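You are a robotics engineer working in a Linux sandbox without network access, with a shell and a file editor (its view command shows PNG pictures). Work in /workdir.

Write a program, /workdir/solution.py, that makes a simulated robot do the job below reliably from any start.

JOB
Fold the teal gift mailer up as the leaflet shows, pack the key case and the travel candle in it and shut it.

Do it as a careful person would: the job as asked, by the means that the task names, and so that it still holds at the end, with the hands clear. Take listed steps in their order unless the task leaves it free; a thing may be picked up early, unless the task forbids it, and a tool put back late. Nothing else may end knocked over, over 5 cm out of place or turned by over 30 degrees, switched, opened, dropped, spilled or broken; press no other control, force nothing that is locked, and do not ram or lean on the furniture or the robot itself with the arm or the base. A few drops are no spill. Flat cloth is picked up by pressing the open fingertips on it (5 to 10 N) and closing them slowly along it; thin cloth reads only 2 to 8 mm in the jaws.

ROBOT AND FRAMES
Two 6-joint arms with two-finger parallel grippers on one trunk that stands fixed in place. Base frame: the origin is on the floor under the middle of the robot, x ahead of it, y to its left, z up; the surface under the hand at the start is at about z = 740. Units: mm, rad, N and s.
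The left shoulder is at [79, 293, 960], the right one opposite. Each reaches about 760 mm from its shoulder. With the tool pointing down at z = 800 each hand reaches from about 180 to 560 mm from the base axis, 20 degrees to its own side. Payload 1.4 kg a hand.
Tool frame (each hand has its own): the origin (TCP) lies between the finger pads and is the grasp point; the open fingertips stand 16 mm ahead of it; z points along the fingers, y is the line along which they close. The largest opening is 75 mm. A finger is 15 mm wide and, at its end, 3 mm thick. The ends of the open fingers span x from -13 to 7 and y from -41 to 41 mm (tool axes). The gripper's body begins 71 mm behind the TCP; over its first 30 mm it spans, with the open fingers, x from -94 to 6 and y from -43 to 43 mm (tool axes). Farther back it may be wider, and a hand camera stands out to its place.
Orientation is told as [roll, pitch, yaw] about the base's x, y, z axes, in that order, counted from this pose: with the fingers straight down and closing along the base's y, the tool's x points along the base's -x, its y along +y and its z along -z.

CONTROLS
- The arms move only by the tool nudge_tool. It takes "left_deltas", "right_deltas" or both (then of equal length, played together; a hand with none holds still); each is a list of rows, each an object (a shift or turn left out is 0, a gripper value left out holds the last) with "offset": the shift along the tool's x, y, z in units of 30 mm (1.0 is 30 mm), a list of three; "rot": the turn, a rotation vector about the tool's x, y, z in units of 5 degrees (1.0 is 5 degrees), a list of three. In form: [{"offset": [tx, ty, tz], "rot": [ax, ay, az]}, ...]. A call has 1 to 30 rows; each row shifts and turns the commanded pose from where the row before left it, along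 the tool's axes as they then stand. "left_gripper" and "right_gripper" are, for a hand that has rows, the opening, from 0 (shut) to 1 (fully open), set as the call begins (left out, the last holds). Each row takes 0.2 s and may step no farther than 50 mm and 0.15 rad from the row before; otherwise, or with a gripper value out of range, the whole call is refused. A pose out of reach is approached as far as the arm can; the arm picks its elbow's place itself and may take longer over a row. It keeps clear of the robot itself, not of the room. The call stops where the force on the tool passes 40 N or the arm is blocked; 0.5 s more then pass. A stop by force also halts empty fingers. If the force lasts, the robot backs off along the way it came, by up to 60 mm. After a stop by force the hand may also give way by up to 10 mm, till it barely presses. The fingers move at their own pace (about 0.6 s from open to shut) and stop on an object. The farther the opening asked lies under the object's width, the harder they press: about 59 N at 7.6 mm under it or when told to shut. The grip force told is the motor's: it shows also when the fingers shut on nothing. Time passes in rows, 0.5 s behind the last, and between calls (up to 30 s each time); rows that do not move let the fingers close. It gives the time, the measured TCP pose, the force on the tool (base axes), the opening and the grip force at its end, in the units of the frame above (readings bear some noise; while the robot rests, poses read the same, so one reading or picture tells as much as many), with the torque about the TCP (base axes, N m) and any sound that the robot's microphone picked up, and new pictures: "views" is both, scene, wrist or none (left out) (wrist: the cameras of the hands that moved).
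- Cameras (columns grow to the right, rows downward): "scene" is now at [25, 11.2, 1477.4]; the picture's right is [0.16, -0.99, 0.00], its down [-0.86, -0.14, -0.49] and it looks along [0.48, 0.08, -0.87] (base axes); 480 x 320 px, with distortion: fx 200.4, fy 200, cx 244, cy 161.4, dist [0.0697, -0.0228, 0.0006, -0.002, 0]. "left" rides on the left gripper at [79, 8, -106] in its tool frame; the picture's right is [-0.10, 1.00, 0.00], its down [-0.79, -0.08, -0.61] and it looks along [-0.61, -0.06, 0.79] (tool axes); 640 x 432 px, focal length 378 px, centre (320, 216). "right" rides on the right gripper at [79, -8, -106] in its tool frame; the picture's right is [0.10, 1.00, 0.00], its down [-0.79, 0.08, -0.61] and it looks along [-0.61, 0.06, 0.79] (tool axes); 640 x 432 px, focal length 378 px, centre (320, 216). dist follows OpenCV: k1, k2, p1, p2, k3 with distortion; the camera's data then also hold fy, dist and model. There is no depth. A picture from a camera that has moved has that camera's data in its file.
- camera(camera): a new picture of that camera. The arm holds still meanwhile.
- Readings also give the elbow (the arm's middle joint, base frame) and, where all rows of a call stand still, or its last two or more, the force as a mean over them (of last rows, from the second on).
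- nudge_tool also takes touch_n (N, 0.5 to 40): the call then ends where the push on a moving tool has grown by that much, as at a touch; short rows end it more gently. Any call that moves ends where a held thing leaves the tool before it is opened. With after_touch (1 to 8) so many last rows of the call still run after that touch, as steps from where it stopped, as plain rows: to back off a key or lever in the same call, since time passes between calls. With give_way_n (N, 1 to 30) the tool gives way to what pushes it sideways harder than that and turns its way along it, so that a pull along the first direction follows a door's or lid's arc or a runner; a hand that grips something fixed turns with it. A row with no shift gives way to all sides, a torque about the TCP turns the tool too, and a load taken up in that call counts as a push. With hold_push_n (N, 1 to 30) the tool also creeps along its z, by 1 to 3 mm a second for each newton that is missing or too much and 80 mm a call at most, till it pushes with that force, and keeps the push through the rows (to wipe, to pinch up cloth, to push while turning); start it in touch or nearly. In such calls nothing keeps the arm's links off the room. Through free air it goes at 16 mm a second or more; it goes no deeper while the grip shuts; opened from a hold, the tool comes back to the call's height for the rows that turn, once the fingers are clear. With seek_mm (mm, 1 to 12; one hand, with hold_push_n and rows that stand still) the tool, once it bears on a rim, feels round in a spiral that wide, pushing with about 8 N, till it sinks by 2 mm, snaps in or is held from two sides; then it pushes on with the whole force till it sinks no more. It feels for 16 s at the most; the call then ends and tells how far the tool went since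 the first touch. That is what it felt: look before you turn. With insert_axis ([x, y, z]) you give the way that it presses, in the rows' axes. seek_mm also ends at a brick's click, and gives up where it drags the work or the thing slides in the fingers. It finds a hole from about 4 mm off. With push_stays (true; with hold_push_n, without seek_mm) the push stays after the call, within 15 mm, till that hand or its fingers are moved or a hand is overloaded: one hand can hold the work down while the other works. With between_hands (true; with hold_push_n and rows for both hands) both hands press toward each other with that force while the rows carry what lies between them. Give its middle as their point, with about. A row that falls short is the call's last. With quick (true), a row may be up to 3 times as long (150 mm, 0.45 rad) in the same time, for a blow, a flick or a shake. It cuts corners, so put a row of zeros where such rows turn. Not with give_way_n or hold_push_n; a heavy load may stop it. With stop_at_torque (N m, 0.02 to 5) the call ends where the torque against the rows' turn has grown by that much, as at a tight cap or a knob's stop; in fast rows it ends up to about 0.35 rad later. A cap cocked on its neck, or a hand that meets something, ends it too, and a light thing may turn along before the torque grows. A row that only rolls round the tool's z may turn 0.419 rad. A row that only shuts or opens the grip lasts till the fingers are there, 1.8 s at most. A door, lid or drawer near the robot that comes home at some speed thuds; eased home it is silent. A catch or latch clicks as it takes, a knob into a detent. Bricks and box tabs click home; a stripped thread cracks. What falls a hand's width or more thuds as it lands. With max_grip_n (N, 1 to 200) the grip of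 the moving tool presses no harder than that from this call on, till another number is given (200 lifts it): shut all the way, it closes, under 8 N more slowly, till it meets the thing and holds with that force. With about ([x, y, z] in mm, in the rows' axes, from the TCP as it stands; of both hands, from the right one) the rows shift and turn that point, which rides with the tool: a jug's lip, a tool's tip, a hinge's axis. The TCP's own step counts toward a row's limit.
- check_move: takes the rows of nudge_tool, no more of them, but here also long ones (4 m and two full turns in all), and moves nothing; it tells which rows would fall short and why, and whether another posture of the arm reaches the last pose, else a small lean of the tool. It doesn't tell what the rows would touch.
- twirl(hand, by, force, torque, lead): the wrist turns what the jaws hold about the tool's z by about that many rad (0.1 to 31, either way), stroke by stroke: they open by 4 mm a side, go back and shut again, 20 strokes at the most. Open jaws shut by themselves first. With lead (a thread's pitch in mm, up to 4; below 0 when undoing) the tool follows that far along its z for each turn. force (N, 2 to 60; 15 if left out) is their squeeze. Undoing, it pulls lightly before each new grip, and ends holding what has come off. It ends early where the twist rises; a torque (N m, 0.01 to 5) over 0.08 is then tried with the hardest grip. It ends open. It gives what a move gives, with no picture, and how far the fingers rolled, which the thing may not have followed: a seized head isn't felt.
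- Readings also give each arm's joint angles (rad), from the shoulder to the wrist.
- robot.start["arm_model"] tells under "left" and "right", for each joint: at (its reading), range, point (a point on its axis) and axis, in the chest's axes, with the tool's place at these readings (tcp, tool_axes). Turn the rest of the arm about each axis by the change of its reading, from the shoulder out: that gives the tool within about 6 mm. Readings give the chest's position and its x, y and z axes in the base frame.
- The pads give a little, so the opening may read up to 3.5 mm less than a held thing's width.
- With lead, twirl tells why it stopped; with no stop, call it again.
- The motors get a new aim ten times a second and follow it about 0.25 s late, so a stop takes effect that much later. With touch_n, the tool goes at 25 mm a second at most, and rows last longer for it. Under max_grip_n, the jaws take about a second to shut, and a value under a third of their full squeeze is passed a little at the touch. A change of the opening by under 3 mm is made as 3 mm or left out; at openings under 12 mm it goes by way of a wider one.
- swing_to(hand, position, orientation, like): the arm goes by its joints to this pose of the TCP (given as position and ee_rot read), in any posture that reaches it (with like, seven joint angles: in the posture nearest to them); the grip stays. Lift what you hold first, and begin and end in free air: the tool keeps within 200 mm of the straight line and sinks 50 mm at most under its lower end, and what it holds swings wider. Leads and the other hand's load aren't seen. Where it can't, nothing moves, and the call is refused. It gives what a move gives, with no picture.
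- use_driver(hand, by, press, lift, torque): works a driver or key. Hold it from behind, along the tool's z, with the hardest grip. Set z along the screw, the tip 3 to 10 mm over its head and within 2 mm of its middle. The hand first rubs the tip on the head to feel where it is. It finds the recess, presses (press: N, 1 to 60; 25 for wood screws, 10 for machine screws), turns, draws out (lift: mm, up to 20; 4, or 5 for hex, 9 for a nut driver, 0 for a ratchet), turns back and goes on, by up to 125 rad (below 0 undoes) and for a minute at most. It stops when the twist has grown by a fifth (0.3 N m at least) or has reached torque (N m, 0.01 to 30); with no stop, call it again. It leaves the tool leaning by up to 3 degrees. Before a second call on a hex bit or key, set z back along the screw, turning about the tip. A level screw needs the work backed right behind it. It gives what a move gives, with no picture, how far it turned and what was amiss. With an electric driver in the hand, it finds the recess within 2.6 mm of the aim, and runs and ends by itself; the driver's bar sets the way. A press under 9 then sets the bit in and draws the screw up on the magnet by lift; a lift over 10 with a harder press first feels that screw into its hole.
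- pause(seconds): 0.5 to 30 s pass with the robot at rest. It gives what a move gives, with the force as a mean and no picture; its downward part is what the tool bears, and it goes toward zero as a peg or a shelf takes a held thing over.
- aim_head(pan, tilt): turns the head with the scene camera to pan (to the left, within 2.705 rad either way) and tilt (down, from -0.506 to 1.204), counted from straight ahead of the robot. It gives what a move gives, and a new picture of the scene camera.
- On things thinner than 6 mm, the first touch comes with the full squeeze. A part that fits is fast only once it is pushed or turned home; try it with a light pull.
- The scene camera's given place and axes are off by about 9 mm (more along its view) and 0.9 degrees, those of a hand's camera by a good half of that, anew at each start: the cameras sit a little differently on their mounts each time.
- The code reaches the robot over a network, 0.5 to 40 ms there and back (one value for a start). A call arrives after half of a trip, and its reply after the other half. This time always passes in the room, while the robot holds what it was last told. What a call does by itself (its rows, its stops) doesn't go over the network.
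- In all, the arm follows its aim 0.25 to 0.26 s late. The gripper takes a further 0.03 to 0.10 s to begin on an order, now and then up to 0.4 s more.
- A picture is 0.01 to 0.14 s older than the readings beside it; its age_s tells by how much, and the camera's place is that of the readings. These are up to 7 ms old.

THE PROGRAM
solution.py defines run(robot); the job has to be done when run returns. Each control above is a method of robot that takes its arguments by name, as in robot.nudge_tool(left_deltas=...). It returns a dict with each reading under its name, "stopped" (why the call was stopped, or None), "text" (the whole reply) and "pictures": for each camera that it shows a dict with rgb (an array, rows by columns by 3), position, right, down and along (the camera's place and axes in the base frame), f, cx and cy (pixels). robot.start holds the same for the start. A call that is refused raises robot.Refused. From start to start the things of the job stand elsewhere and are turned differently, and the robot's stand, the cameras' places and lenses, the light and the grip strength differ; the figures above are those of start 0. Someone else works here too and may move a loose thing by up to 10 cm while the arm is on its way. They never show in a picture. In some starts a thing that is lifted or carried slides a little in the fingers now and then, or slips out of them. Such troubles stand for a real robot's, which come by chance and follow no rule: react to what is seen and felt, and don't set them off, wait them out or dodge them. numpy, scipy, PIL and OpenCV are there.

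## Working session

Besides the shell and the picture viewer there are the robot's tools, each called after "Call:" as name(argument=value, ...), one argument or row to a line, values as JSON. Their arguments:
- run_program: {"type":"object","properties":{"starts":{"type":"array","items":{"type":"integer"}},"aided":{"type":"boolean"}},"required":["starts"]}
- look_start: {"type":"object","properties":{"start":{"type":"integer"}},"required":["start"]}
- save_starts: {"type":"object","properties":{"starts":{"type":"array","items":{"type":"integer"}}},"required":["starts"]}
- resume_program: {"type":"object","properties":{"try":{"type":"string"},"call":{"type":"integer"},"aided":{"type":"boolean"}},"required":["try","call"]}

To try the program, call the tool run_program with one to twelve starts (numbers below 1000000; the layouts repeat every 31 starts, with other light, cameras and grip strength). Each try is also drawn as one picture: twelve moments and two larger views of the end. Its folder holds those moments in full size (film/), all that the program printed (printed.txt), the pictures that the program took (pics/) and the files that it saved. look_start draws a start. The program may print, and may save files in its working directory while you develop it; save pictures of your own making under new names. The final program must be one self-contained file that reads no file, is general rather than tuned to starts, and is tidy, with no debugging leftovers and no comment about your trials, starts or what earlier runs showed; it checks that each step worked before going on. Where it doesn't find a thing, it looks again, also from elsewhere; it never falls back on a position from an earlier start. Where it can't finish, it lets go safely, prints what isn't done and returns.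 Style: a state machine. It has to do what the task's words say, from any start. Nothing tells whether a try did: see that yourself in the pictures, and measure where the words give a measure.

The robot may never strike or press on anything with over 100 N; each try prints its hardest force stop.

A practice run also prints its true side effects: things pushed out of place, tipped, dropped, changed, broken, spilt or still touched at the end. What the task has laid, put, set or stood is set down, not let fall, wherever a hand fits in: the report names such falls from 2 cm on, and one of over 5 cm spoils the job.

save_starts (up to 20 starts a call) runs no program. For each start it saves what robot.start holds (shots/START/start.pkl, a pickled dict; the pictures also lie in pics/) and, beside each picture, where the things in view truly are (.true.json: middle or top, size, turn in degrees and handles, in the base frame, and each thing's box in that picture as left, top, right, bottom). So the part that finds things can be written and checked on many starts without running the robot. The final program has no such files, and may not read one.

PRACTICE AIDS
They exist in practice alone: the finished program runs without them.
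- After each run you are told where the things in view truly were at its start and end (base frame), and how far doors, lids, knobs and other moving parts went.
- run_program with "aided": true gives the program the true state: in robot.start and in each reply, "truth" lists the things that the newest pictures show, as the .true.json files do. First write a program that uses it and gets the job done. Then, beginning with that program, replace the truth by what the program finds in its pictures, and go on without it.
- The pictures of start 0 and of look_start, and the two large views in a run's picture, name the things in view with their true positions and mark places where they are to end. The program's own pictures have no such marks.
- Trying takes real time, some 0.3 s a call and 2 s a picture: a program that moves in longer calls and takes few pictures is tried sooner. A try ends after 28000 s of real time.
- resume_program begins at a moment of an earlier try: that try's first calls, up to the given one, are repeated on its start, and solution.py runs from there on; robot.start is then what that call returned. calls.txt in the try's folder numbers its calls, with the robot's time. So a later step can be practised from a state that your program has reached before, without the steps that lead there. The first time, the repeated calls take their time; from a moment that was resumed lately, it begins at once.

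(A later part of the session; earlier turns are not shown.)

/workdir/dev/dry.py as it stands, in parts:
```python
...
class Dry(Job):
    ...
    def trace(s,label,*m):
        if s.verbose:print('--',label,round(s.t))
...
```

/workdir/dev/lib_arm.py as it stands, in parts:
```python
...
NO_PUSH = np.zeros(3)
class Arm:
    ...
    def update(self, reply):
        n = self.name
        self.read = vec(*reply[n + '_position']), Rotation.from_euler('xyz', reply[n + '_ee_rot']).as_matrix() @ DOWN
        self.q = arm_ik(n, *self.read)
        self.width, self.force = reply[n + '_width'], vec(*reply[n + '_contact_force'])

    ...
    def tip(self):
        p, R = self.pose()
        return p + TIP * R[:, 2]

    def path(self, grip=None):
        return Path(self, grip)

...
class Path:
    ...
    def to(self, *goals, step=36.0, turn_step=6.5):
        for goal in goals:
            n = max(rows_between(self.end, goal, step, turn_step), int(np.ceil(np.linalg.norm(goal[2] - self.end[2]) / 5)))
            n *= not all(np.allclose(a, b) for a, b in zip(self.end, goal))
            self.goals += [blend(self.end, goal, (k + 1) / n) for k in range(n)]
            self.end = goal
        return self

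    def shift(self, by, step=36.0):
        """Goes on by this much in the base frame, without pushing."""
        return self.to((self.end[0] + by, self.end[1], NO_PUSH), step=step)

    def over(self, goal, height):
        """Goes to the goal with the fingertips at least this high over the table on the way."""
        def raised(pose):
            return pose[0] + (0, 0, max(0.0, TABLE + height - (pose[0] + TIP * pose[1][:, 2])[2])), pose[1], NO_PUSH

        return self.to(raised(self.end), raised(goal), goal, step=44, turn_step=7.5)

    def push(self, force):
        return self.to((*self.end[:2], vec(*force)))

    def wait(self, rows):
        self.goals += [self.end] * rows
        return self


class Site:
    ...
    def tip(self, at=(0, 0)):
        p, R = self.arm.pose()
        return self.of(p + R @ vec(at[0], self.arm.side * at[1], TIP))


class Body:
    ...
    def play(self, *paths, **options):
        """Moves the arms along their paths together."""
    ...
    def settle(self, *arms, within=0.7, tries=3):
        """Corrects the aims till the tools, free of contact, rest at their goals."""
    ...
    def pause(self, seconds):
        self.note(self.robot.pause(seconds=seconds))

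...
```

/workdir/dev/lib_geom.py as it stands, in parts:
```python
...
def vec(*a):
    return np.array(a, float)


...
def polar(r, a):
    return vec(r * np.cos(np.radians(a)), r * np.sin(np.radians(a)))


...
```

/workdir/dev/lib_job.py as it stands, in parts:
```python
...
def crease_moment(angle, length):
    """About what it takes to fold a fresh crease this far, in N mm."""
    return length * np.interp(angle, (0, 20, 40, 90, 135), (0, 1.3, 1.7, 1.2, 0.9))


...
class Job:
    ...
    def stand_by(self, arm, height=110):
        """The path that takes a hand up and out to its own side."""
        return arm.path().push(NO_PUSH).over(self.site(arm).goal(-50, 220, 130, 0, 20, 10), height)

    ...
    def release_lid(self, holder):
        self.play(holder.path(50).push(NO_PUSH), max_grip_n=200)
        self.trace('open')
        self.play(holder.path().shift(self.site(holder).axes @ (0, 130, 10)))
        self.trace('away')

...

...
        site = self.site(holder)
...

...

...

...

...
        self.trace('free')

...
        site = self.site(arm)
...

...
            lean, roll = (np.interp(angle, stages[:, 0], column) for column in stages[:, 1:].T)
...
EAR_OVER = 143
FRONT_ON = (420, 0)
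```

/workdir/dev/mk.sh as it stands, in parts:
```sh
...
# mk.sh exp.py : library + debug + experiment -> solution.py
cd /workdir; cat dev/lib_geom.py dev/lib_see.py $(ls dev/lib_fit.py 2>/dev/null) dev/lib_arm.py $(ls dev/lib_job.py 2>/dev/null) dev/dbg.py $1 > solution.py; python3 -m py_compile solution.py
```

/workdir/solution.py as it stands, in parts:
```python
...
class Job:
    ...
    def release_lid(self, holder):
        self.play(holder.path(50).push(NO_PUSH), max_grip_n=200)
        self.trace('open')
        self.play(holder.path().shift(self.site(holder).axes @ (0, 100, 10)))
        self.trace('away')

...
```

```bash
cd /workdir
python3 - <<'E'
s=open('dev/lib_job.py').read()
s=s.replace("self.site(holder).axes @ (0, 100, 10)","self.site(holder).axes @ (0, 130, 10)")
b=s.index("EAR_OVER = 143")
s=s[:b].rstrip()+'''

    def hold_wall(self, holder):
        """Pinches the finished side wall and presses the box on the table."""
        site = self.site(holder)
        self.play(holder.path(36).over(site.goal(-30, 85, 72, 0, 55, 0), 85).to(site.goal(-15, 85, 49, 0, 55, 0), step=14))
        self.play(holder.path(0).wait(3), max_grip_n=45)
        self.play(holder.path().push((0, 0, -15)))
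        self.trace('wall held', site.tip(), holder.width)

    def release_wall(self, holder):
        self.play(holder.path().push(NO_PUSH))
        self.play(holder.path(36), max_grip_n=200)
        self.play(holder.path().shift(self.site(holder).axes @ (-30, 0, 40)))

    def fold_tuck(self, arm):
        site, lid = self.site(arm), self.angles['lid']
        crease = vec(51.5, 60.2) + polar(99.9, 90 + lid)

        def on_tuck(angle, out=0.0, push=0.0):
            u, z = crease + polar(28, 90 + lid + angle)
            return site.goal(u, 48 + out, z, -90, 75, -lid - angle, push=(push, 0, 0))

        self.play(arm.path(40).over(on_tuck(0, 70), 170).to(on_tuck(0), step=24))
        self.play(arm.path(0).wait(3), max_grip_n=35)
        self.trace('tuck held', site.tip(), arm.width)
        self.play(arm.path().to(*(on_tuck(a, 0, crease_moment(a, 144) / 100) for a in np.linspace(7, TUCK_OVER, 17)), turn_step=7.5))
        self.trace('tuck over', site.tip())
        self.angles['tuck'] = 58
        self.play(arm.path().to(*(on_tuck(a) for a in np.linspace(TUCK_OVER - 7, 60, 8)), turn_step=7.5))
        self.play(arm.path(30), max_grip_n=200)
        self.play(arm.path().to(on_tuck(60, 90)))
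        self.trace('free')

    def fold_wing(self, arm):
        site = self.site(arm)
        stages = np.array(((-20, 5, 45), (0, 5, 45), (45, 15, 45), (90, 30, 48), (WING_OVER, 45, 52)), float)

        def on_wing(angle, push=0.0):
            lean, roll = (np.interp(angle, stages[:, 0], column) for column in stages[:, 1:].T)
            out, ahead = polar(37, angle) + polar(4, angle - 90)
            along = polar(push, angle + 90)
            return site.goal(51.5 - ahead, 76.9 + out, 110, 0, lean, roll, push=(-along[1], along[0], 0))

        start = on_wing(-22)
        self.play(arm.path(0).over((start[0] + site.axes @ (0, 60, 10), *start[1:]), 120).to(start, step=20))
        for angles in np.array_split(np.linspace(-10, WING_OVER, 18), 3):
            self.play(arm.path().to(*(on_wing(a, crease_moment(a, 90) / 37) for a in angles), step=9))
            self.trace('wing', angles[-1], site.tip())
        self.body.pause(4)
        self.angles['wing', -arm.side] = 90
        self.play(arm.path().to(*(on_wing(a) for a in np.linspace(WING_OVER - 14, 70, 6)), step=12).shift(site.axes @ (-10, 50, 20)))
        self.trace('free')

    def press_wall(self, holder):
        site = self.site(holder)

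        def on_wall(w, z):
            return site.goal(0, w, z, -90, 62, 0, (6.5, 0))

        self.play(holder.path(66).over(on_wall(120, 85), 85).to(on_wall(85, 70), step=18))
        self.body.settle(holder)
        self.play(holder.path().to(on_wall(85, 62), step=3).push((0, 0, -18)))
        self.trace('wall pressed', site.tip((6.5, 0)))

    def shut_lid(self, arm):
        site = self.site(arm)

        def faces(lid, tuck, on_lid, on_tuck):
            """Points on the outer faces of lid and tuck flap, these far from their crease, as (u, z)."""
            crease = vec(51.5, 60.2) + polar(99.9, 90 + lid)
            return (crease - polar(on_lid, 90 + lid) + polar(1.3, lid), crease + polar(on_tuck, 90 + lid + tuck) + polar(1.3, lid + tuck))

        def far_finger(lid, on_lid, opening, roll, push=(0, 0), off=0.0):
            u, z = faces(lid, 0, on_lid, 0)[0] + polar(off, lid)
            return site.goal(u, 8, z, -90, 35, roll, (6.5, opening / 2), (push[0], 0, push[1]))

        def beak(lid, tuck):
            a, b = faces(lid, tuck, 30, 38)
            on_tuck = np.interp(tuck, (58, 117), (0, 160)) / 38
            on_lid = (crease_moment(lid, 154) - on_tuck * (38 + polar(99.9, tuck)[0])) / 70
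            opening, roll = np.linalg.norm(a - b), np.degrees(np.arctan2(b[1] - a[1], a[0] - b[0]))
            return opening, far_finger(lid, 30, opening, roll, -polar(on_lid, lid) - polar(on_tuck, lid + tuck))

        self.play(arm.path(75).over(far_finger(self.angles['lid'], 30, 75, 0, off=10), 205))
        self.trace('behind lid', site.tip((6.5, 37.5)))
        self.play(arm.path().to(*(far_finger(a, 30, 75, np.interp(a, (25, 52), (0, 17)), -polar(crease_moment(a, 154) / 70, a))
                                  for a in np.linspace(4, 52, 13)), step=8))
        self.angles['lid'] = 52
        self.trace('lid down', site.tip((6.5, 37.5)))
        for tuck in (60, 80, 100, 117):
            opening, goal = beak(52, tuck)
            self.play(arm.path(opening).to(goal, step=5, turn_step=4))
            self.angles['tuck'] = tuck
            self.trace('beak', tuck, site.tip((6.5, opening / 2)), arm.width)
        self.play(arm.path().to(*(beak(a, 117)[1] for a in (56, 60, 64)), step=3))
        self.angles['lid'] = 64
        self.trace('tuck in', site.tip((6.5, opening / 2)))
        self.play(arm.path().to(*(far_finger(a, d, opening, -25, -polar(2.5, a)) for a, d in ((66, 12), (74, 12), (82, 12), (90, 12))), step=4))
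        self.angles.update(lid=90, tuck=90)
        self.trace('shut', site.tip((6.5, opening / 2)))
        self.play(arm.path().push((0, 0, -10)).wait(2))
        self.trace('pressed', site.tip((6.5, opening / 2)))


TUCK_OVER = 115
WING_OVER = 165
'''+s[b:]
open('dev/lib_job.py','w').write(s)
E
cat > /tmp/t.py <<'E'
exec(open('/workdir/dev/dry.py').read())
j=Dry((426,1,-89)); j.angles.update(front=90,back=90)
for s in (1,-1): j.angles.update({('outer',s):90,('top',s):80,('inner',s):99,('front ear',s):90,('back ear',s):90})
j.verbose=False;j.play(j.stand_by(j.left),j.stand_by(j.right));j.verbose=True
j.hold_wall(j.right); j.fold_tuck(j.left); j.fold_wing(j.left); j.release_wall(j.right)
j.play(j.stand_by(j.right)); j.hold_wall(j.left); j.fold_wing(j.right); j.release_wall(j.left); j.play(j.stand_by(j.right))
j.press_wall(j.left); j.shut_lid(j.right)
E
python3 /tmp/t.py
```

```text
   n=8 R fr:fing 2@7
   n=3 R fr:fing 2@0 oR:tip -4@0 tR:tip -4@0 iR:tip -4@0 feR:tip -1@0
   n=3 R CAMX 209 fr:fing 2@0 oR:tip -4@0 tR:tip -4@0 iR:tip -4@0 feR:tip -1@0
-- wall held 5
   n=18 L
   n=3 L tu:tip -1@0
-- tuck held 11
   n=17 L JOINT4 -0.52@16 fr:rail 3@16 tu:tip -3@0 oL:rail 2@16 tL:rail 3@16 iL:rail 3@16 feL:rail 5@16
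-- tuck over 14
   n=8 L JOINT4 -0.44@0 tu:tip -3@7
   n=1 L
   n=3 L
-- free 18
   n=24 L wL:tip 5@23
   n=6 L wL:tip -4@1
-- wing 25
   n=6 L wL:fing 6@0
-- wing 27
   n=6 L li:tip 7@5 tu:rail -0@5 wL:fing 6@5 | HANDS 51@5 wr 265
-- wing 29
   n=8 L tu:rail 5@0 wL:fing -7@0 | HANDS 57@0 wr 272
-- free 35
   n=3 R fr:fing 2@0 oR:tip -4@0 tR:tip -4@0 iR:tip -4@0 feR:tip -1@0
   n=1 R fr:fing 2@0
   n=2 R
   n=6 R
   n=11 L fr:fing 2@10
   n=3 L fr:fing 2@0 oL:tip -4@0 tL:tip -4@0 iL:tip -4@0 feL:tip -1@0
   n=3 L CAMX 207 fr:fing 2@0 oL:tip -4@0 tL:tip -4@0 iL:tip -4@0 feL:tip -1@0
-- wall held 44
   n=10 R wR:tip 5@9
   n=6 R wR:tip -4@1
-- wing 48
   n=6 R wR:fing 6@0
-- wing 50
   n=6 R li:tip 7@5 tu:rail -0@5 wR:fing 6@5 | HANDS 51@5 wr 265
-- wing 52
   n=8 R tu:rail 5@0 wR:fing -7@0 | HANDS 57@0 wr 272
-- free 58
   n=3 L fr:fing 2@0 oL:tip -4@0 tL:tip -4@0 iL:tip -4@0 feL:tip -1@0
   n=1 L fr:fing 2@0
   n=2 L
   n=5 R
   n=16 L tL:tip 6@15 iL:tip 6@15 wL:tip 1@15
   n=7 L oL:tip 1@2 tL:tip 1@2 iL:tip 2@2 feL:tip 3@2 beL:tip 3@2 wL:tip 1@2
-- wall pressed 68
   n=17 R tu:rail -6@16 | HANDS 61@16 wr 315
-- behind lid 72
   n=14 R li:fing -5@1 tu:body -15@13 | HANDS 46@13 wr 306
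-- lid down 75
   n=4 R li:tip -1@2 tu:tip 0@3 | HANDS 50@0 wr 306
-- beak 76
   n=3 R li:tip -1@0 tu:tip -2@2 | HANDS 46@2 wr 307
-- beak 77
   n=4 R li:tip -1@0 tu:tip -1@0 | HANDS 42@3 wr 309
-- beak 79
   n=3 R li:tip -2@0 tu:tip -1@0 | HANDS 42@1 wr 313
-- beak 80
   n=9 R li:fing -5@6 tu:fing -5@6 | HANDS 42@1 wr 317
-- tuck in 82
   n=18 R fr:tip 7@1 li:tip -4@9 tu:tip -4@9 | HANDS 41@11 wr 319
-- shut 86
   n=4 R li:tip 1@0 | HANDS 44@0 wr 319
-- pressed 87
```

```bash
cd /workdir; ls; ls dev; wc -l dev/*.py
```

```text
__pycache__
dev
pics
runs
shots
solution.py
start0
v
dbg.py
dry.py
lay.py
lib_arm.py
lib_geom.py
lib_job.py
lib_see.py
mk.sh
old
show.py
x.py
zoom.py
   77 dev/dbg.py
   67 dev/dry.py
   20 dev/lay.py
  251 dev/lib_arm.py
  195 dev/lib_geom.py
  361 dev/lib_job.py
  169 dev/lib_see.py
   16 dev/show.py
    8 dev/x.py
   10 dev/zoom.py
 1174 total
```

```bash
cd /workdir; cat dev/lib_geom.py dev/lib_arm.py
```

```text
import re

import numpy as np
import cv2
from scipy.ndimage import map_coordinates
from scipy.optimize import least_squares
from scipy.spatial.transform import Rotation

# ---------------------------------------------------------------- geometry
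# Lengths are in mm and angles in degrees, joint angles of the arms in rad.

TABLE = 740.0
SIDE = {'left': 1, 'right': -1}
DOWN = np.diag([-1.0, 1.0, -1.0])


def vec(*a):
    return np.array(a, float)


def unit(v):
    return v / (np.linalg.norm(v, axis=-1, keepdims=True) + 1e-12)


def turn(v):
    """Rotation matrix of a rotation vector in degrees."""
    return cv2.Rodrigues(np.radians(np.asarray(v, float)))[0]


def turn_of(R):
    return np.degrees(Rotation.from_matrix(R).as_rotvec())


def rot_x(a):
    return turn((a, 0, 0))


def rot_y(a):
    return turn((0, a, 0))


def rot_z(a):
    return turn((0, 0, a))


def wrap(a, period=360.0):
    return (a + period / 2) % period - period / 2


def blend(a, b, t):
    """The pose (and push, if any) that lies the share t of the way from a to b."""
    return (a[0] + (b[0] - a[0]) * t, a[1] @ turn(turn_of(a[1].T @ b[1]) * t),
            *(x + (y - x) * t for x, y in zip(a[2:], b[2:])))


def polar(r, a):
    return vec(r * np.cos(np.radians(a)), r * np.sin(np.radians(a)))


# ---------------------------------------------------------------- arm kinematics

JOINT_LOW = vec(-2.583, -1.535, 0.45, -1.535, 0.035, -2.059)
JOINT_HIGH = vec(3.019, 2.059, 3.054, 1.535, 3.106, 2.059)


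def arm_ik(hand, p, R):
    s = SIDE[hand]
    wrist = p - 44 * R[:, 0] - 166.3 * R[:, 2] - vec(60, 300 * s, 960)
    swing = np.arctan2(wrist[1], wrist[0])
    out = vec(np.cos(swing), np.sin(swing), 0)
    z = R[:, 2]
    lean = np.arcsin(np.clip(z[1] * out[0] - z[0] * out[1], -1, 1))
    pitch = np.arctan2(-z[2], z @ out)
    r, e = wrist @ out - 20 - 74 * np.cos(pitch), wrist[2] + 74 * np.sin(pitch)
    upper, fore, d = 264.0, np.hypot(245, 60), np.hypot(r, e)
    d = min(d, upper + fore - 0.01)
    q2 = np.pi / 2 - np.arctan2(e, r) - np.arccos((upper ** 2 + d ** 2 - fore ** 2) / (2 * upper * d))
    q3 = np.pi - np.arccos((upper ** 2 + fore ** 2 - d ** 2) / (2 * upper * fore)) + np.arctan2(60, 245)
    x0 = -np.sin(pitch) * out - vec(0, 0, np.cos(pitch))
    roll = np.arctan2(np.cross(x0, R[:, 0]) @ z, x0 @ R[:, 0])
    return vec(-s * swing, q2, q3, pitch - q2 - q3 + np.pi / 2, np.pi / 2 + s * lean, -s * roll)


def arm_chain(hand, q, longer=(0, 0, 0)):
    """Shoulder, elbow, wrist, wrist centre and the tool pose at these joint angles."""
    s, a = SIDE[hand], np.degrees(q)
    R = rot_z(-s * a[0])
    shoulder = vec(60, 300 * s, 960) + 20 * R[:, 0]
    R = R @ rot_y(a[1])
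    elbow = shoulder + (264 + longer[0]) * R[:, 2]
    R = R @ rot_y(a[2] - 90)
    wrist = elbow + R @ vec(245 + longer[1], 0, 60)
    R = R @ rot_y(a[3] - 90)
    centre = wrist - (74 + longer[2]) * R[:, 2]
    R = R @ rot_x(s * (a[4] - 90)) @ rot_z(s * a[5]) @ DOWN
    return shoulder, elbow, wrist, centre, (centre + R @ vec(44, 0, 166.3), R)


def reach_margin(hand, p, R):
    q = arm_ik(hand, p, R)
    return float(np.minimum(q - JOINT_LOW, JOINT_HIGH - q).min())


# What separates the read pose from the true one: joint offsets, flex under gravity, link lengths,
# shift and tilt of the arm's foot, shift and turn of the hand. Usual values and their spread:
ERROR_MEAN = np.r_[np.zeros(6), 0.4, -0.5, 1.1, np.zeros(14)]
ERROR_SPREAD = np.r_[0.7, 0.8, 1.0, 2.0, 1.5, 4.0, 0.4, 0.8, 0.4, 1, 1, 0.5, 5, 4, 3, 0.4, 0.4, 0.8, 0.8, 1.2, 0.5, 0.5, 0.3]
BACKLASH = np.radians([0.13, 0.04, 0.03, 0.07, 0.08, 0.05])


def true_pose(hand, q, way, err):
    """The tool's true pose at the read joint angles q, which were reached going this way."""
    q = q + np.radians(err[:6]) - BACKLASH * way
    fore = q[1] + q[2] - np.pi / 2
    load = np.cumsum([0.25 * np.cos(fore + q[3]), 0.6 * np.cos(fore), 0.9 * np.sin(q[1])])
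    q[1:4] += np.radians(err[6:9] * vec(load[2], load[1], 4 * load[0]))
    p, R = arm_chain(hand, q, err[9:12])[-1]
    foot, tilt = vec(60, 300 * SIDE[hand], 960), turn((err[15], err[16], 0))
    return foot + tilt @ (p + R @ err[17:20] - foot) + err[12:15], tilt @ R @ turn(err[20:23])


# ---------------------------------------------------------------- the hand

TIP = 14.6
FINGER_EDGE = np.array([(8.7, 20.2, -48.8), (8.6, 19.1, -46), (8.7, 6.1, -14.9), (6.5, 2.5, TIP),
                        (6.5, 0, TIP), (-6.7, 0, TIP), (-34, 0, -25)])
MOUNT_AXES = {'left': np.array([[-0.0973, -0.7871, -0.6091], [0.9953, -0.0769, -0.0597], [0, -0.612, 0.7909]]),
              'right': np.array([[0.0973, -0.7871, -0.6091], [0.9953, 0.0769, 0.0597], [0, -0.612, 0.7909]])}


def hand_hulls(width):
    """Convex parts of the hand in its tool frame: two pieces a finger, body, wrist and camera."""
    def layer(x0, x1, thick, z):
        return [(x, y, z) for x in (x0, x1) for y in (0, thick)]

    tip, knee, root = layer(-6.7, 6.5, 2.5, TIP), layer(-30, 8.7, 6.1, -15), layer(-80, 9, 21, -49)
    parts = [(np.array(piece) + (0, width / 2, 0)) * (1, s, 1) for s in (1, -1) for piece in (tip + knee, knee + root)]
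    half = max(43.0, width / 2 + 22)
    for xs, ys, zs in (((-94, 9), (-half, half), (-49, -62)), ((-94, 6), (-43, 43), (-62, -101)),
                       ((-76, -12), (-32, 32), (-101, -200)), ((62, 100), (-24, 24), (-98, -135))):
        parts.append(np.array([(x, y, z) for x in xs for y in ys for z in zs], float))
    return parts


# ---------------------------------------------------------------- the mailer
# Its frame: origin on the table under the middle of the floor, x to its right wall, y to its lid.

CARD = 2.6


def mirrored(half):
    return half + [(-x, y) for x, y in half[::-1] if x]


def make_panels():
    """name: (parent, a point of the crease, its axis, outline). The outlines lie in the flat blank."""
    notch = [(10.5 * np.sin(a), -110 + 10.5 * np.cos(a)) for a in np.radians([0, 30, 60, 90])]
    corner = [(49.9 + 22 * np.cos(a), 240.4 + 22 * np.sin(a)) for a in np.radians([0, 22, 45, 68, 90])]
    panels = {
        'floor': (None, (0, 0), (1, 0), mirrored([(88.2, -51.5), (88.2, 51.5)])),
        'front': ('floor', (0, -51.5), (-1, 0), mirrored(notch + [(85, -110), (85, -51.5)])),
        'back': ('floor', (0, 51.5), (1, 0), mirrored([(85, 51.5), (85, 110.4)])),
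        'lid': ('back', (0, 110.4), (1, 0), mirrored([(76.9, 110.4), (76.9, 210.3)])),
        'tuck': ('lid', (0, 210.3), (1, 0), mirrored([(71.9, 210.3)] + corner))}
    ear = [(85, 54.8), (128.5, 54.8), (131.8, 58), (131.8, 92.3), (107, 106.6), (85, 108.1)]
    wing = [(76.9, 113), (84, 113.8), (92, 117.2), (104, 126), (114, 137), (126.3, 155), (126.3, 185.7), (76.9, 203.3)]
    for s in (1, -1):
        for name, parent, x, outline in (
                ('outer', 'floor', 88.2, [(88.2, -52.6), (147.4, -52.6), (147.4, 52.6), (88.2, 52.6)]),
                ('top', ('outer', s), 147.4, [(147.4, -48.6), (154.1, -48.3), (154.1, 48.3), (147.4, 48.6)]),
                ('inner', ('top', s), 154.1, [(154.1, -48.3), (210.4, -45.5), (210.4, 45.5), (154.1, 48.3)]),
                ('front ear', 'front', 85, [(x, -y) for x, y in ear[::-1]]),
                ('back ear', 'back', 85, ear),
                ('wing', 'lid', 76.9, wing)):
            panels[name, s] = (parent, (s * x, 0), (0, -s), [(s * a, b) for a, b in outline[::s]])
    return {n: (parent, vec(*at, CARD / 2), vec(*axis, 0), np.array(outline, float))
            for n, (parent, at, axis, outline) in panels.items()}


PANELS = make_panels()
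CREASES = list(PANELS)[1:]


def panel_frames(angles):
    """For each panel the turn and shift that take it from the flat blank to its folded place."""
    frames = {'floor': (np.eye(3), np.zeros(3))}
    for name in CREASES:
        parent, at, axis, _ = PANELS[name]
        (R, t), fold = frames[parent], turn(axis * angles[name])
        frames[name] = R @ fold, t + R @ (at - fold @ at)
    return frames


def box_frame(place):
    return vec(place[0], place[1], TABLE), rot_z(place[2])


# ---------------------------------------------------------------- moving

class Failure(Exception):
    """A step did not work out."""


JOINT_LAG = np.radians([0.25, 0.7, 0.55, 0.35, 0.3, 0.35])    # how far friction keeps a joint behind its aim
JOINT_STIFFNESS = vec(80, 80, 80, 10, 10, 10) * 1000            # N mm a rad
NO_PUSH = np.zeros(3)


class Arm:
    """One arm: its readings, its calibration and the aim that it was last given."""

    def __init__(self, name, reply):
        self.name, self.side = name, SIDE[name]
        self.err = ERROR_MEAN.copy()
        self.mount = vec(79.47, 7.72 * self.side, -105.76), MOUNT_AXES[name]
        self.way = np.zeros(6)
        self.lead = np.array([-JOINT_LAG, JOINT_LAG])
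        self.update(reply)
        self.sent, self.q_goal = self.read, self.q
        self.goal = (*self.pose(), NO_PUSH)

    def update(self, reply):
        n = self.name
        self.read = vec(*reply[n + '_position']), Rotation.from_euler('xyz', reply[n + '_ee_rot']).as_matrix() @ DOWN
        self.q = arm_ik(n, *self.read)
        self.width, self.force = reply[n + '_width'], vec(*reply[n + '_contact_force'])

    def pose(self):
        return true_pose(self.name, self.q, self.way, self.err)

    def tip(self):
        p, R = self.pose()
        return p + TIP * R[:, 2]

    def path(self, grip=None):
        return Path(self, grip)

    def camera_pose(self, q, way, err=None):
        p, R = true_pose(self.name, q, way, self.err if err is None else err)
        return p + R @ self.mount[0], R @ self.mount[1]

    def joints_for(self, pose):
        """The joint readings at which the tool truly has this pose."""
        p, R = pose[:2]
        for _ in range(3):
            at = true_pose(self.name, arm_ik(self.name, p, R), 0.0, self.err)
            p, R = p + pose[0] - at[0], pose[1] @ at[1].T @ R
        return arm_ik(self.name, p, R)

    def reaches(self, poses, margin=0.05):
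        joints = np.array([self.joints_for(pose) for pose in poses])
        return bool((joints > JOINT_LOW + margin).all() and (joints < JOINT_HIGH - margin).all())

    def jacobian(self, q):
        """How the fingertips move with each joint."""
        tips = [p + TIP * R[:, 2] for p, R in (arm_chain(self.name, q + 1e-4 * e)[-1] for e in np.eye(7, 6))]
        return (np.array(tips[:6]) - tips[6]) / 1e-4

    def lead_now(self):
        return (self.lead[0] * (1 - self.way) + self.lead[1] * (1 + self.way)) / 2 + BACKLASH * self.way

    def felt(self):
        """The force with which the fingertips push, from how far the joints lie behind their aims."""
        torque = (arm_ik(self.name, *self.sent) - self.q - self.lead.mean(0)) * JOINT_STIFFNESS
        doubt = JOINT_LAG * JOINT_STIFFNESS
        return np.linalg.lstsq(self.jacobian(self.q) / doubt[:, None], torque / doubt, rcond=None)[0]

    def aim(self, goal):
        """The pose to command next, so that the tool truly has the goal's pose and push."""
        q, push = self.joints_for(goal), goal[2]
        self.way = np.clip(self.way + (q - self.q_goal) / 0.004, -1, 1)
        self.goal, self.q_goal = goal, q
        strain = self.jacobian(q) @ push / JOINT_STIFFNESS if push.any() else 0.0
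        return arm_chain(self.name, q + self.lead_now() + strain)[-1]

    def row(self, aim):
        (p, R), self.sent = self.sent, aim
        return {'offset': (R.T @ (aim[0] - p) / 30).tolist(), 'rot': (turn_of(R.T @ aim[1]) / 5).tolist()}

    def learn_lag(self):
        """Corrects the lead of each joint that has come to rest off its goal in free air."""
        miss = self.q_goal + BACKLASH * self.way - self.q
        for j in np.flatnonzero(np.abs(miss) > 0.0006):
            if abs(self.way[j]) > 0.5:
                k = int(self.way[j] > 0)
                self.lead[k, j] = np.clip(self.lead[k, j] + miss[j], *np.sort((2 * k - 1) * vec(-1, 3.5) * JOINT_LAG[j]))
            self.way[j] = np.sign(miss[j])


def rows_between(a, b, step, turn_step):
    n = max(np.linalg.norm(b[0] - a[0]) / step, np.linalg.norm(turn_of(a[1].T @ b[1])) / turn_step)
    return max(1, int(np.ceil(n - 1e-6)))


class Path:
    """The goals (position, axes, push) of one arm, one a row, and the opening for its gripper."""

    def __init__(self, arm, grip):
        self.arm, self.grip, self.goals, self.end = arm, grip, [], arm.goal

    def to(self, *goals, step=36.0, turn_step=6.5):
        for goal in goals:
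            n = max(rows_between(self.end, goal, step, turn_step), int(np.ceil(np.linalg.norm(goal[2] - self.end[2]) / 5)))
            n *= not all(np.allclose(a, b) for a, b in zip(self.end, goal))
            self.goals += [blend(self.end, goal, (k + 1) / n) for k in range(n)]
            self.end = goal
        return self

    def shift(self, by, step=36.0):
        """Goes on by this much in the base frame, without pushing."""
        return self.to((self.end[0] + by, self.end[1], NO_PUSH), step=step)

    def over(self, goal, height):
        """Goes to the goal with the fingertips at least this high over the table on the way."""
        def raised(pose):
            return pose[0] + (0, 0, max(0.0, TABLE + height - (pose[0] + TIP * pose[1][:, 2])[2])), pose[1], NO_PUSH

        return self.to(raised(self.end), raised(goal), goal, step=44, turn_step=7.5)

    def push(self, force):
        return self.to((*self.end[:2], vec(*force)))

    def wait(self, rows):
        self.goals += [self.end] * rows
        return self


class Site:
    """A frame on the table for one arm: u runs ahead, w out to the arm's own side and z up."""

    def __init__(self, arm, origin=(0, 0), heading=0.0):
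        self.arm, self.heading = arm, heading
        self.origin, self.axes = vec(*origin[:2], TABLE), rot_z(heading) * (1, arm.side, 1)

    def goal(self, u, w, z, yaw=0.0, lean=0.0, roll=0.0, at=(0, 0), push=(0, 0, 0)):
        """The goal that has the fingertips' point at (toward the camera, outward) at this place.
        With yaw the hand's back turns outward, with roll the fingers point inward, with lean to its back."""
        s = self.arm.side
        R = rot_z(self.heading + s * yaw) @ rot_x(-s * roll) @ rot_y(-lean) @ DOWN
        return self.origin + self.axes @ vec(u, w, z) - R @ vec(at[0], s * at[1], TIP), R, self.axes @ vec(*push)

    def of(self, point):
        return (point - self.origin) @ self.axes

    def tip(self, at=(0, 0)):
        p, R = self.arm.pose()
        return self.of(p + R @ vec(at[0], self.arm.side * at[1], TIP))


class Body:
    """Both arms and the cameras."""

    def __init__(self, robot):
        self.robot = robot
        self.left, self.right = Arm('left', robot.start), Arm('right', robot.start)
        self.arms = (self.left, self.right)
        self.reply, self.clicks = robot.start, 0

    def note(self, reply):
        self.reply = reply
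        self.clicks += 'click' in str(reply.get('heard', ''))
        for arm in self.arms:
            arm.update(reply)
        return reply

    def play(self, *paths, **options):
        """Moves the arms along their paths together."""
        for path in paths:
            path.wait(max(1, *(len(p.goals) for p in paths)) - len(path.goals))
            if not path.arm.reaches(path.goals, 0.0):
                raise Failure('the %s hand does not reach %s' % (path.arm.name, np.round(path.end[0])))
        arms = [path.arm for path in paths]
        aims = [[arm.aim(goal) for arm, goal in zip(arms, goals)] for goals in zip(*(path.goals for path in paths))]
        grips = {path.arm.name + '_gripper': float(np.clip(path.grip / 75.0, 0, 1)) for path in paths if path.grip is not None}
        for _ in range(20):
            played = []
            while aims and len(played) < 30:
                last = played[-1] if played else [arm.sent for arm in arms]
                n = max(rows_between(a, b, 48, 8.3) for a, b in zip(last, aims[0]))
                played.append([blend(a, b, 1 / n) for a, b in zip(last, aims[0])] if n > 1 else aims.pop(0))
            rows = {arm.name + '_deltas': [arm.row(aim) for aim in own] for arm, own in zip(arms, zip(*played))}
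            reply = self.note(self.robot.nudge_tool(**rows, **grips, **options))
            why = reply['stopped'] or ''
            if 'left the tool' in why:
                idle = [arm for arm in self.arms if arm not in arms]
                aims = [row + [arm.sent for arm in idle] for row in played[int(re.search(r'row (\d+)', why)[1]) - 1:] + aims]
                arms = arms + idle
                for arm in arms:
                    arm.sent = arm.read
            elif why or 'out of reach' in reply['text']:
                for arm in self.arms:
                    self.restart(arm, 'now the measured' in why)
                raise Failure(why or re.search(r'.*out of reach.*', reply['text'])[0])
            if not aims:
                return
        raise Failure('the move is stopped again and again')

    def restart(self, arm, aim_is_known):
        """After a move that was cut short, makes the arm's aim and goal the pose in which it stands."""
        arm.sent, arm.q_goal, arm.goal = arm.read, arm.q, (*arm.pose(), NO_PUSH)
        if not aim_is_known:
            position, orientation, joints = (self.reply[arm.name + key] for key in ('_position', '_ee_rot', '_joint angles'))
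            self.note(self.robot.swing_to(hand=arm.name, position=position, orientation=orientation, like=joints))

    def settle(self, *arms, within=0.7, tries=3):
        """Corrects the aims till the tools, free of contact, rest at their goals."""
        for _ in range(tries):
            arms = [arm for arm in arms if np.linalg.norm(arm.tip() - arm.goal[0] - TIP * arm.goal[1][:, 2]) > within]
            if not arms:
                break
            for arm in arms:
                arm.learn_lag()
            self.play(*(arm.path() for arm in arms))

    def pause(self, seconds):
        self.note(self.robot.pause(seconds=seconds))

    def look(self, arm=None):
        name = arm.name if arm else 'scene'
        return View(self.robot.camera(camera=name)['pictures'][name], arm)


# ---------------------------------------------------------------- calibration

def calibrate(sightings, place, guess):
    """Fits both arms' errors and the blank's place to the camera poses seen over the flat blank."""
    arms = list({view.arm: 0 for view, _ in sightings})
    n = len(ERROR_MEAN)
    weights = [np.linalg.cholesky(np.linalg.inv(np.linalg.inv(info + 1e-3 * np.eye(6)) * 2
                                                + np.diag(vec(0.4, 0.4, 0.4, 0.12, 0.12, 0.12) ** 2))).T
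               for _, (_, _, info) in sightings]

    def residual(x):
        origin, axes = box_frame(x[:3])
        errs = {arm: x[3 + n * k:3 + n * (k + 1)] for k, arm in enumerate(arms)}
        r = [(x[:3] - guess) / (25, 25, 4)] + [(e - ERROR_MEAN) / ERROR_SPREAD for e in errs.values()]
        for (view, (pos, R, _)), weight in zip(sightings, weights):
            p, A = view.arm.camera_pose(view.q, view.way, errs[view.arm])
            r.append(weight @ np.r_[axes.T @ (p - origin) - pos, turn_of(axes.T @ A @ R.T)])
        return np.concatenate(r)

    fit = least_squares(residual, np.concatenate([place] + [arm.err for arm in arms]), loss='soft_l1', f_scale=3, max_nfev=8)
    for k, arm in enumerate(arms):
        arm.err = fit.x[3 + n * k:3 + n * (k + 1)]
        arm.goal = (*true_pose(arm.name, arm.q_goal, 0.0, arm.err), arm.goal[2])
    return fit.x[:3], fit.fun[3 + n * len(arms):].reshape(-1, 6)
```

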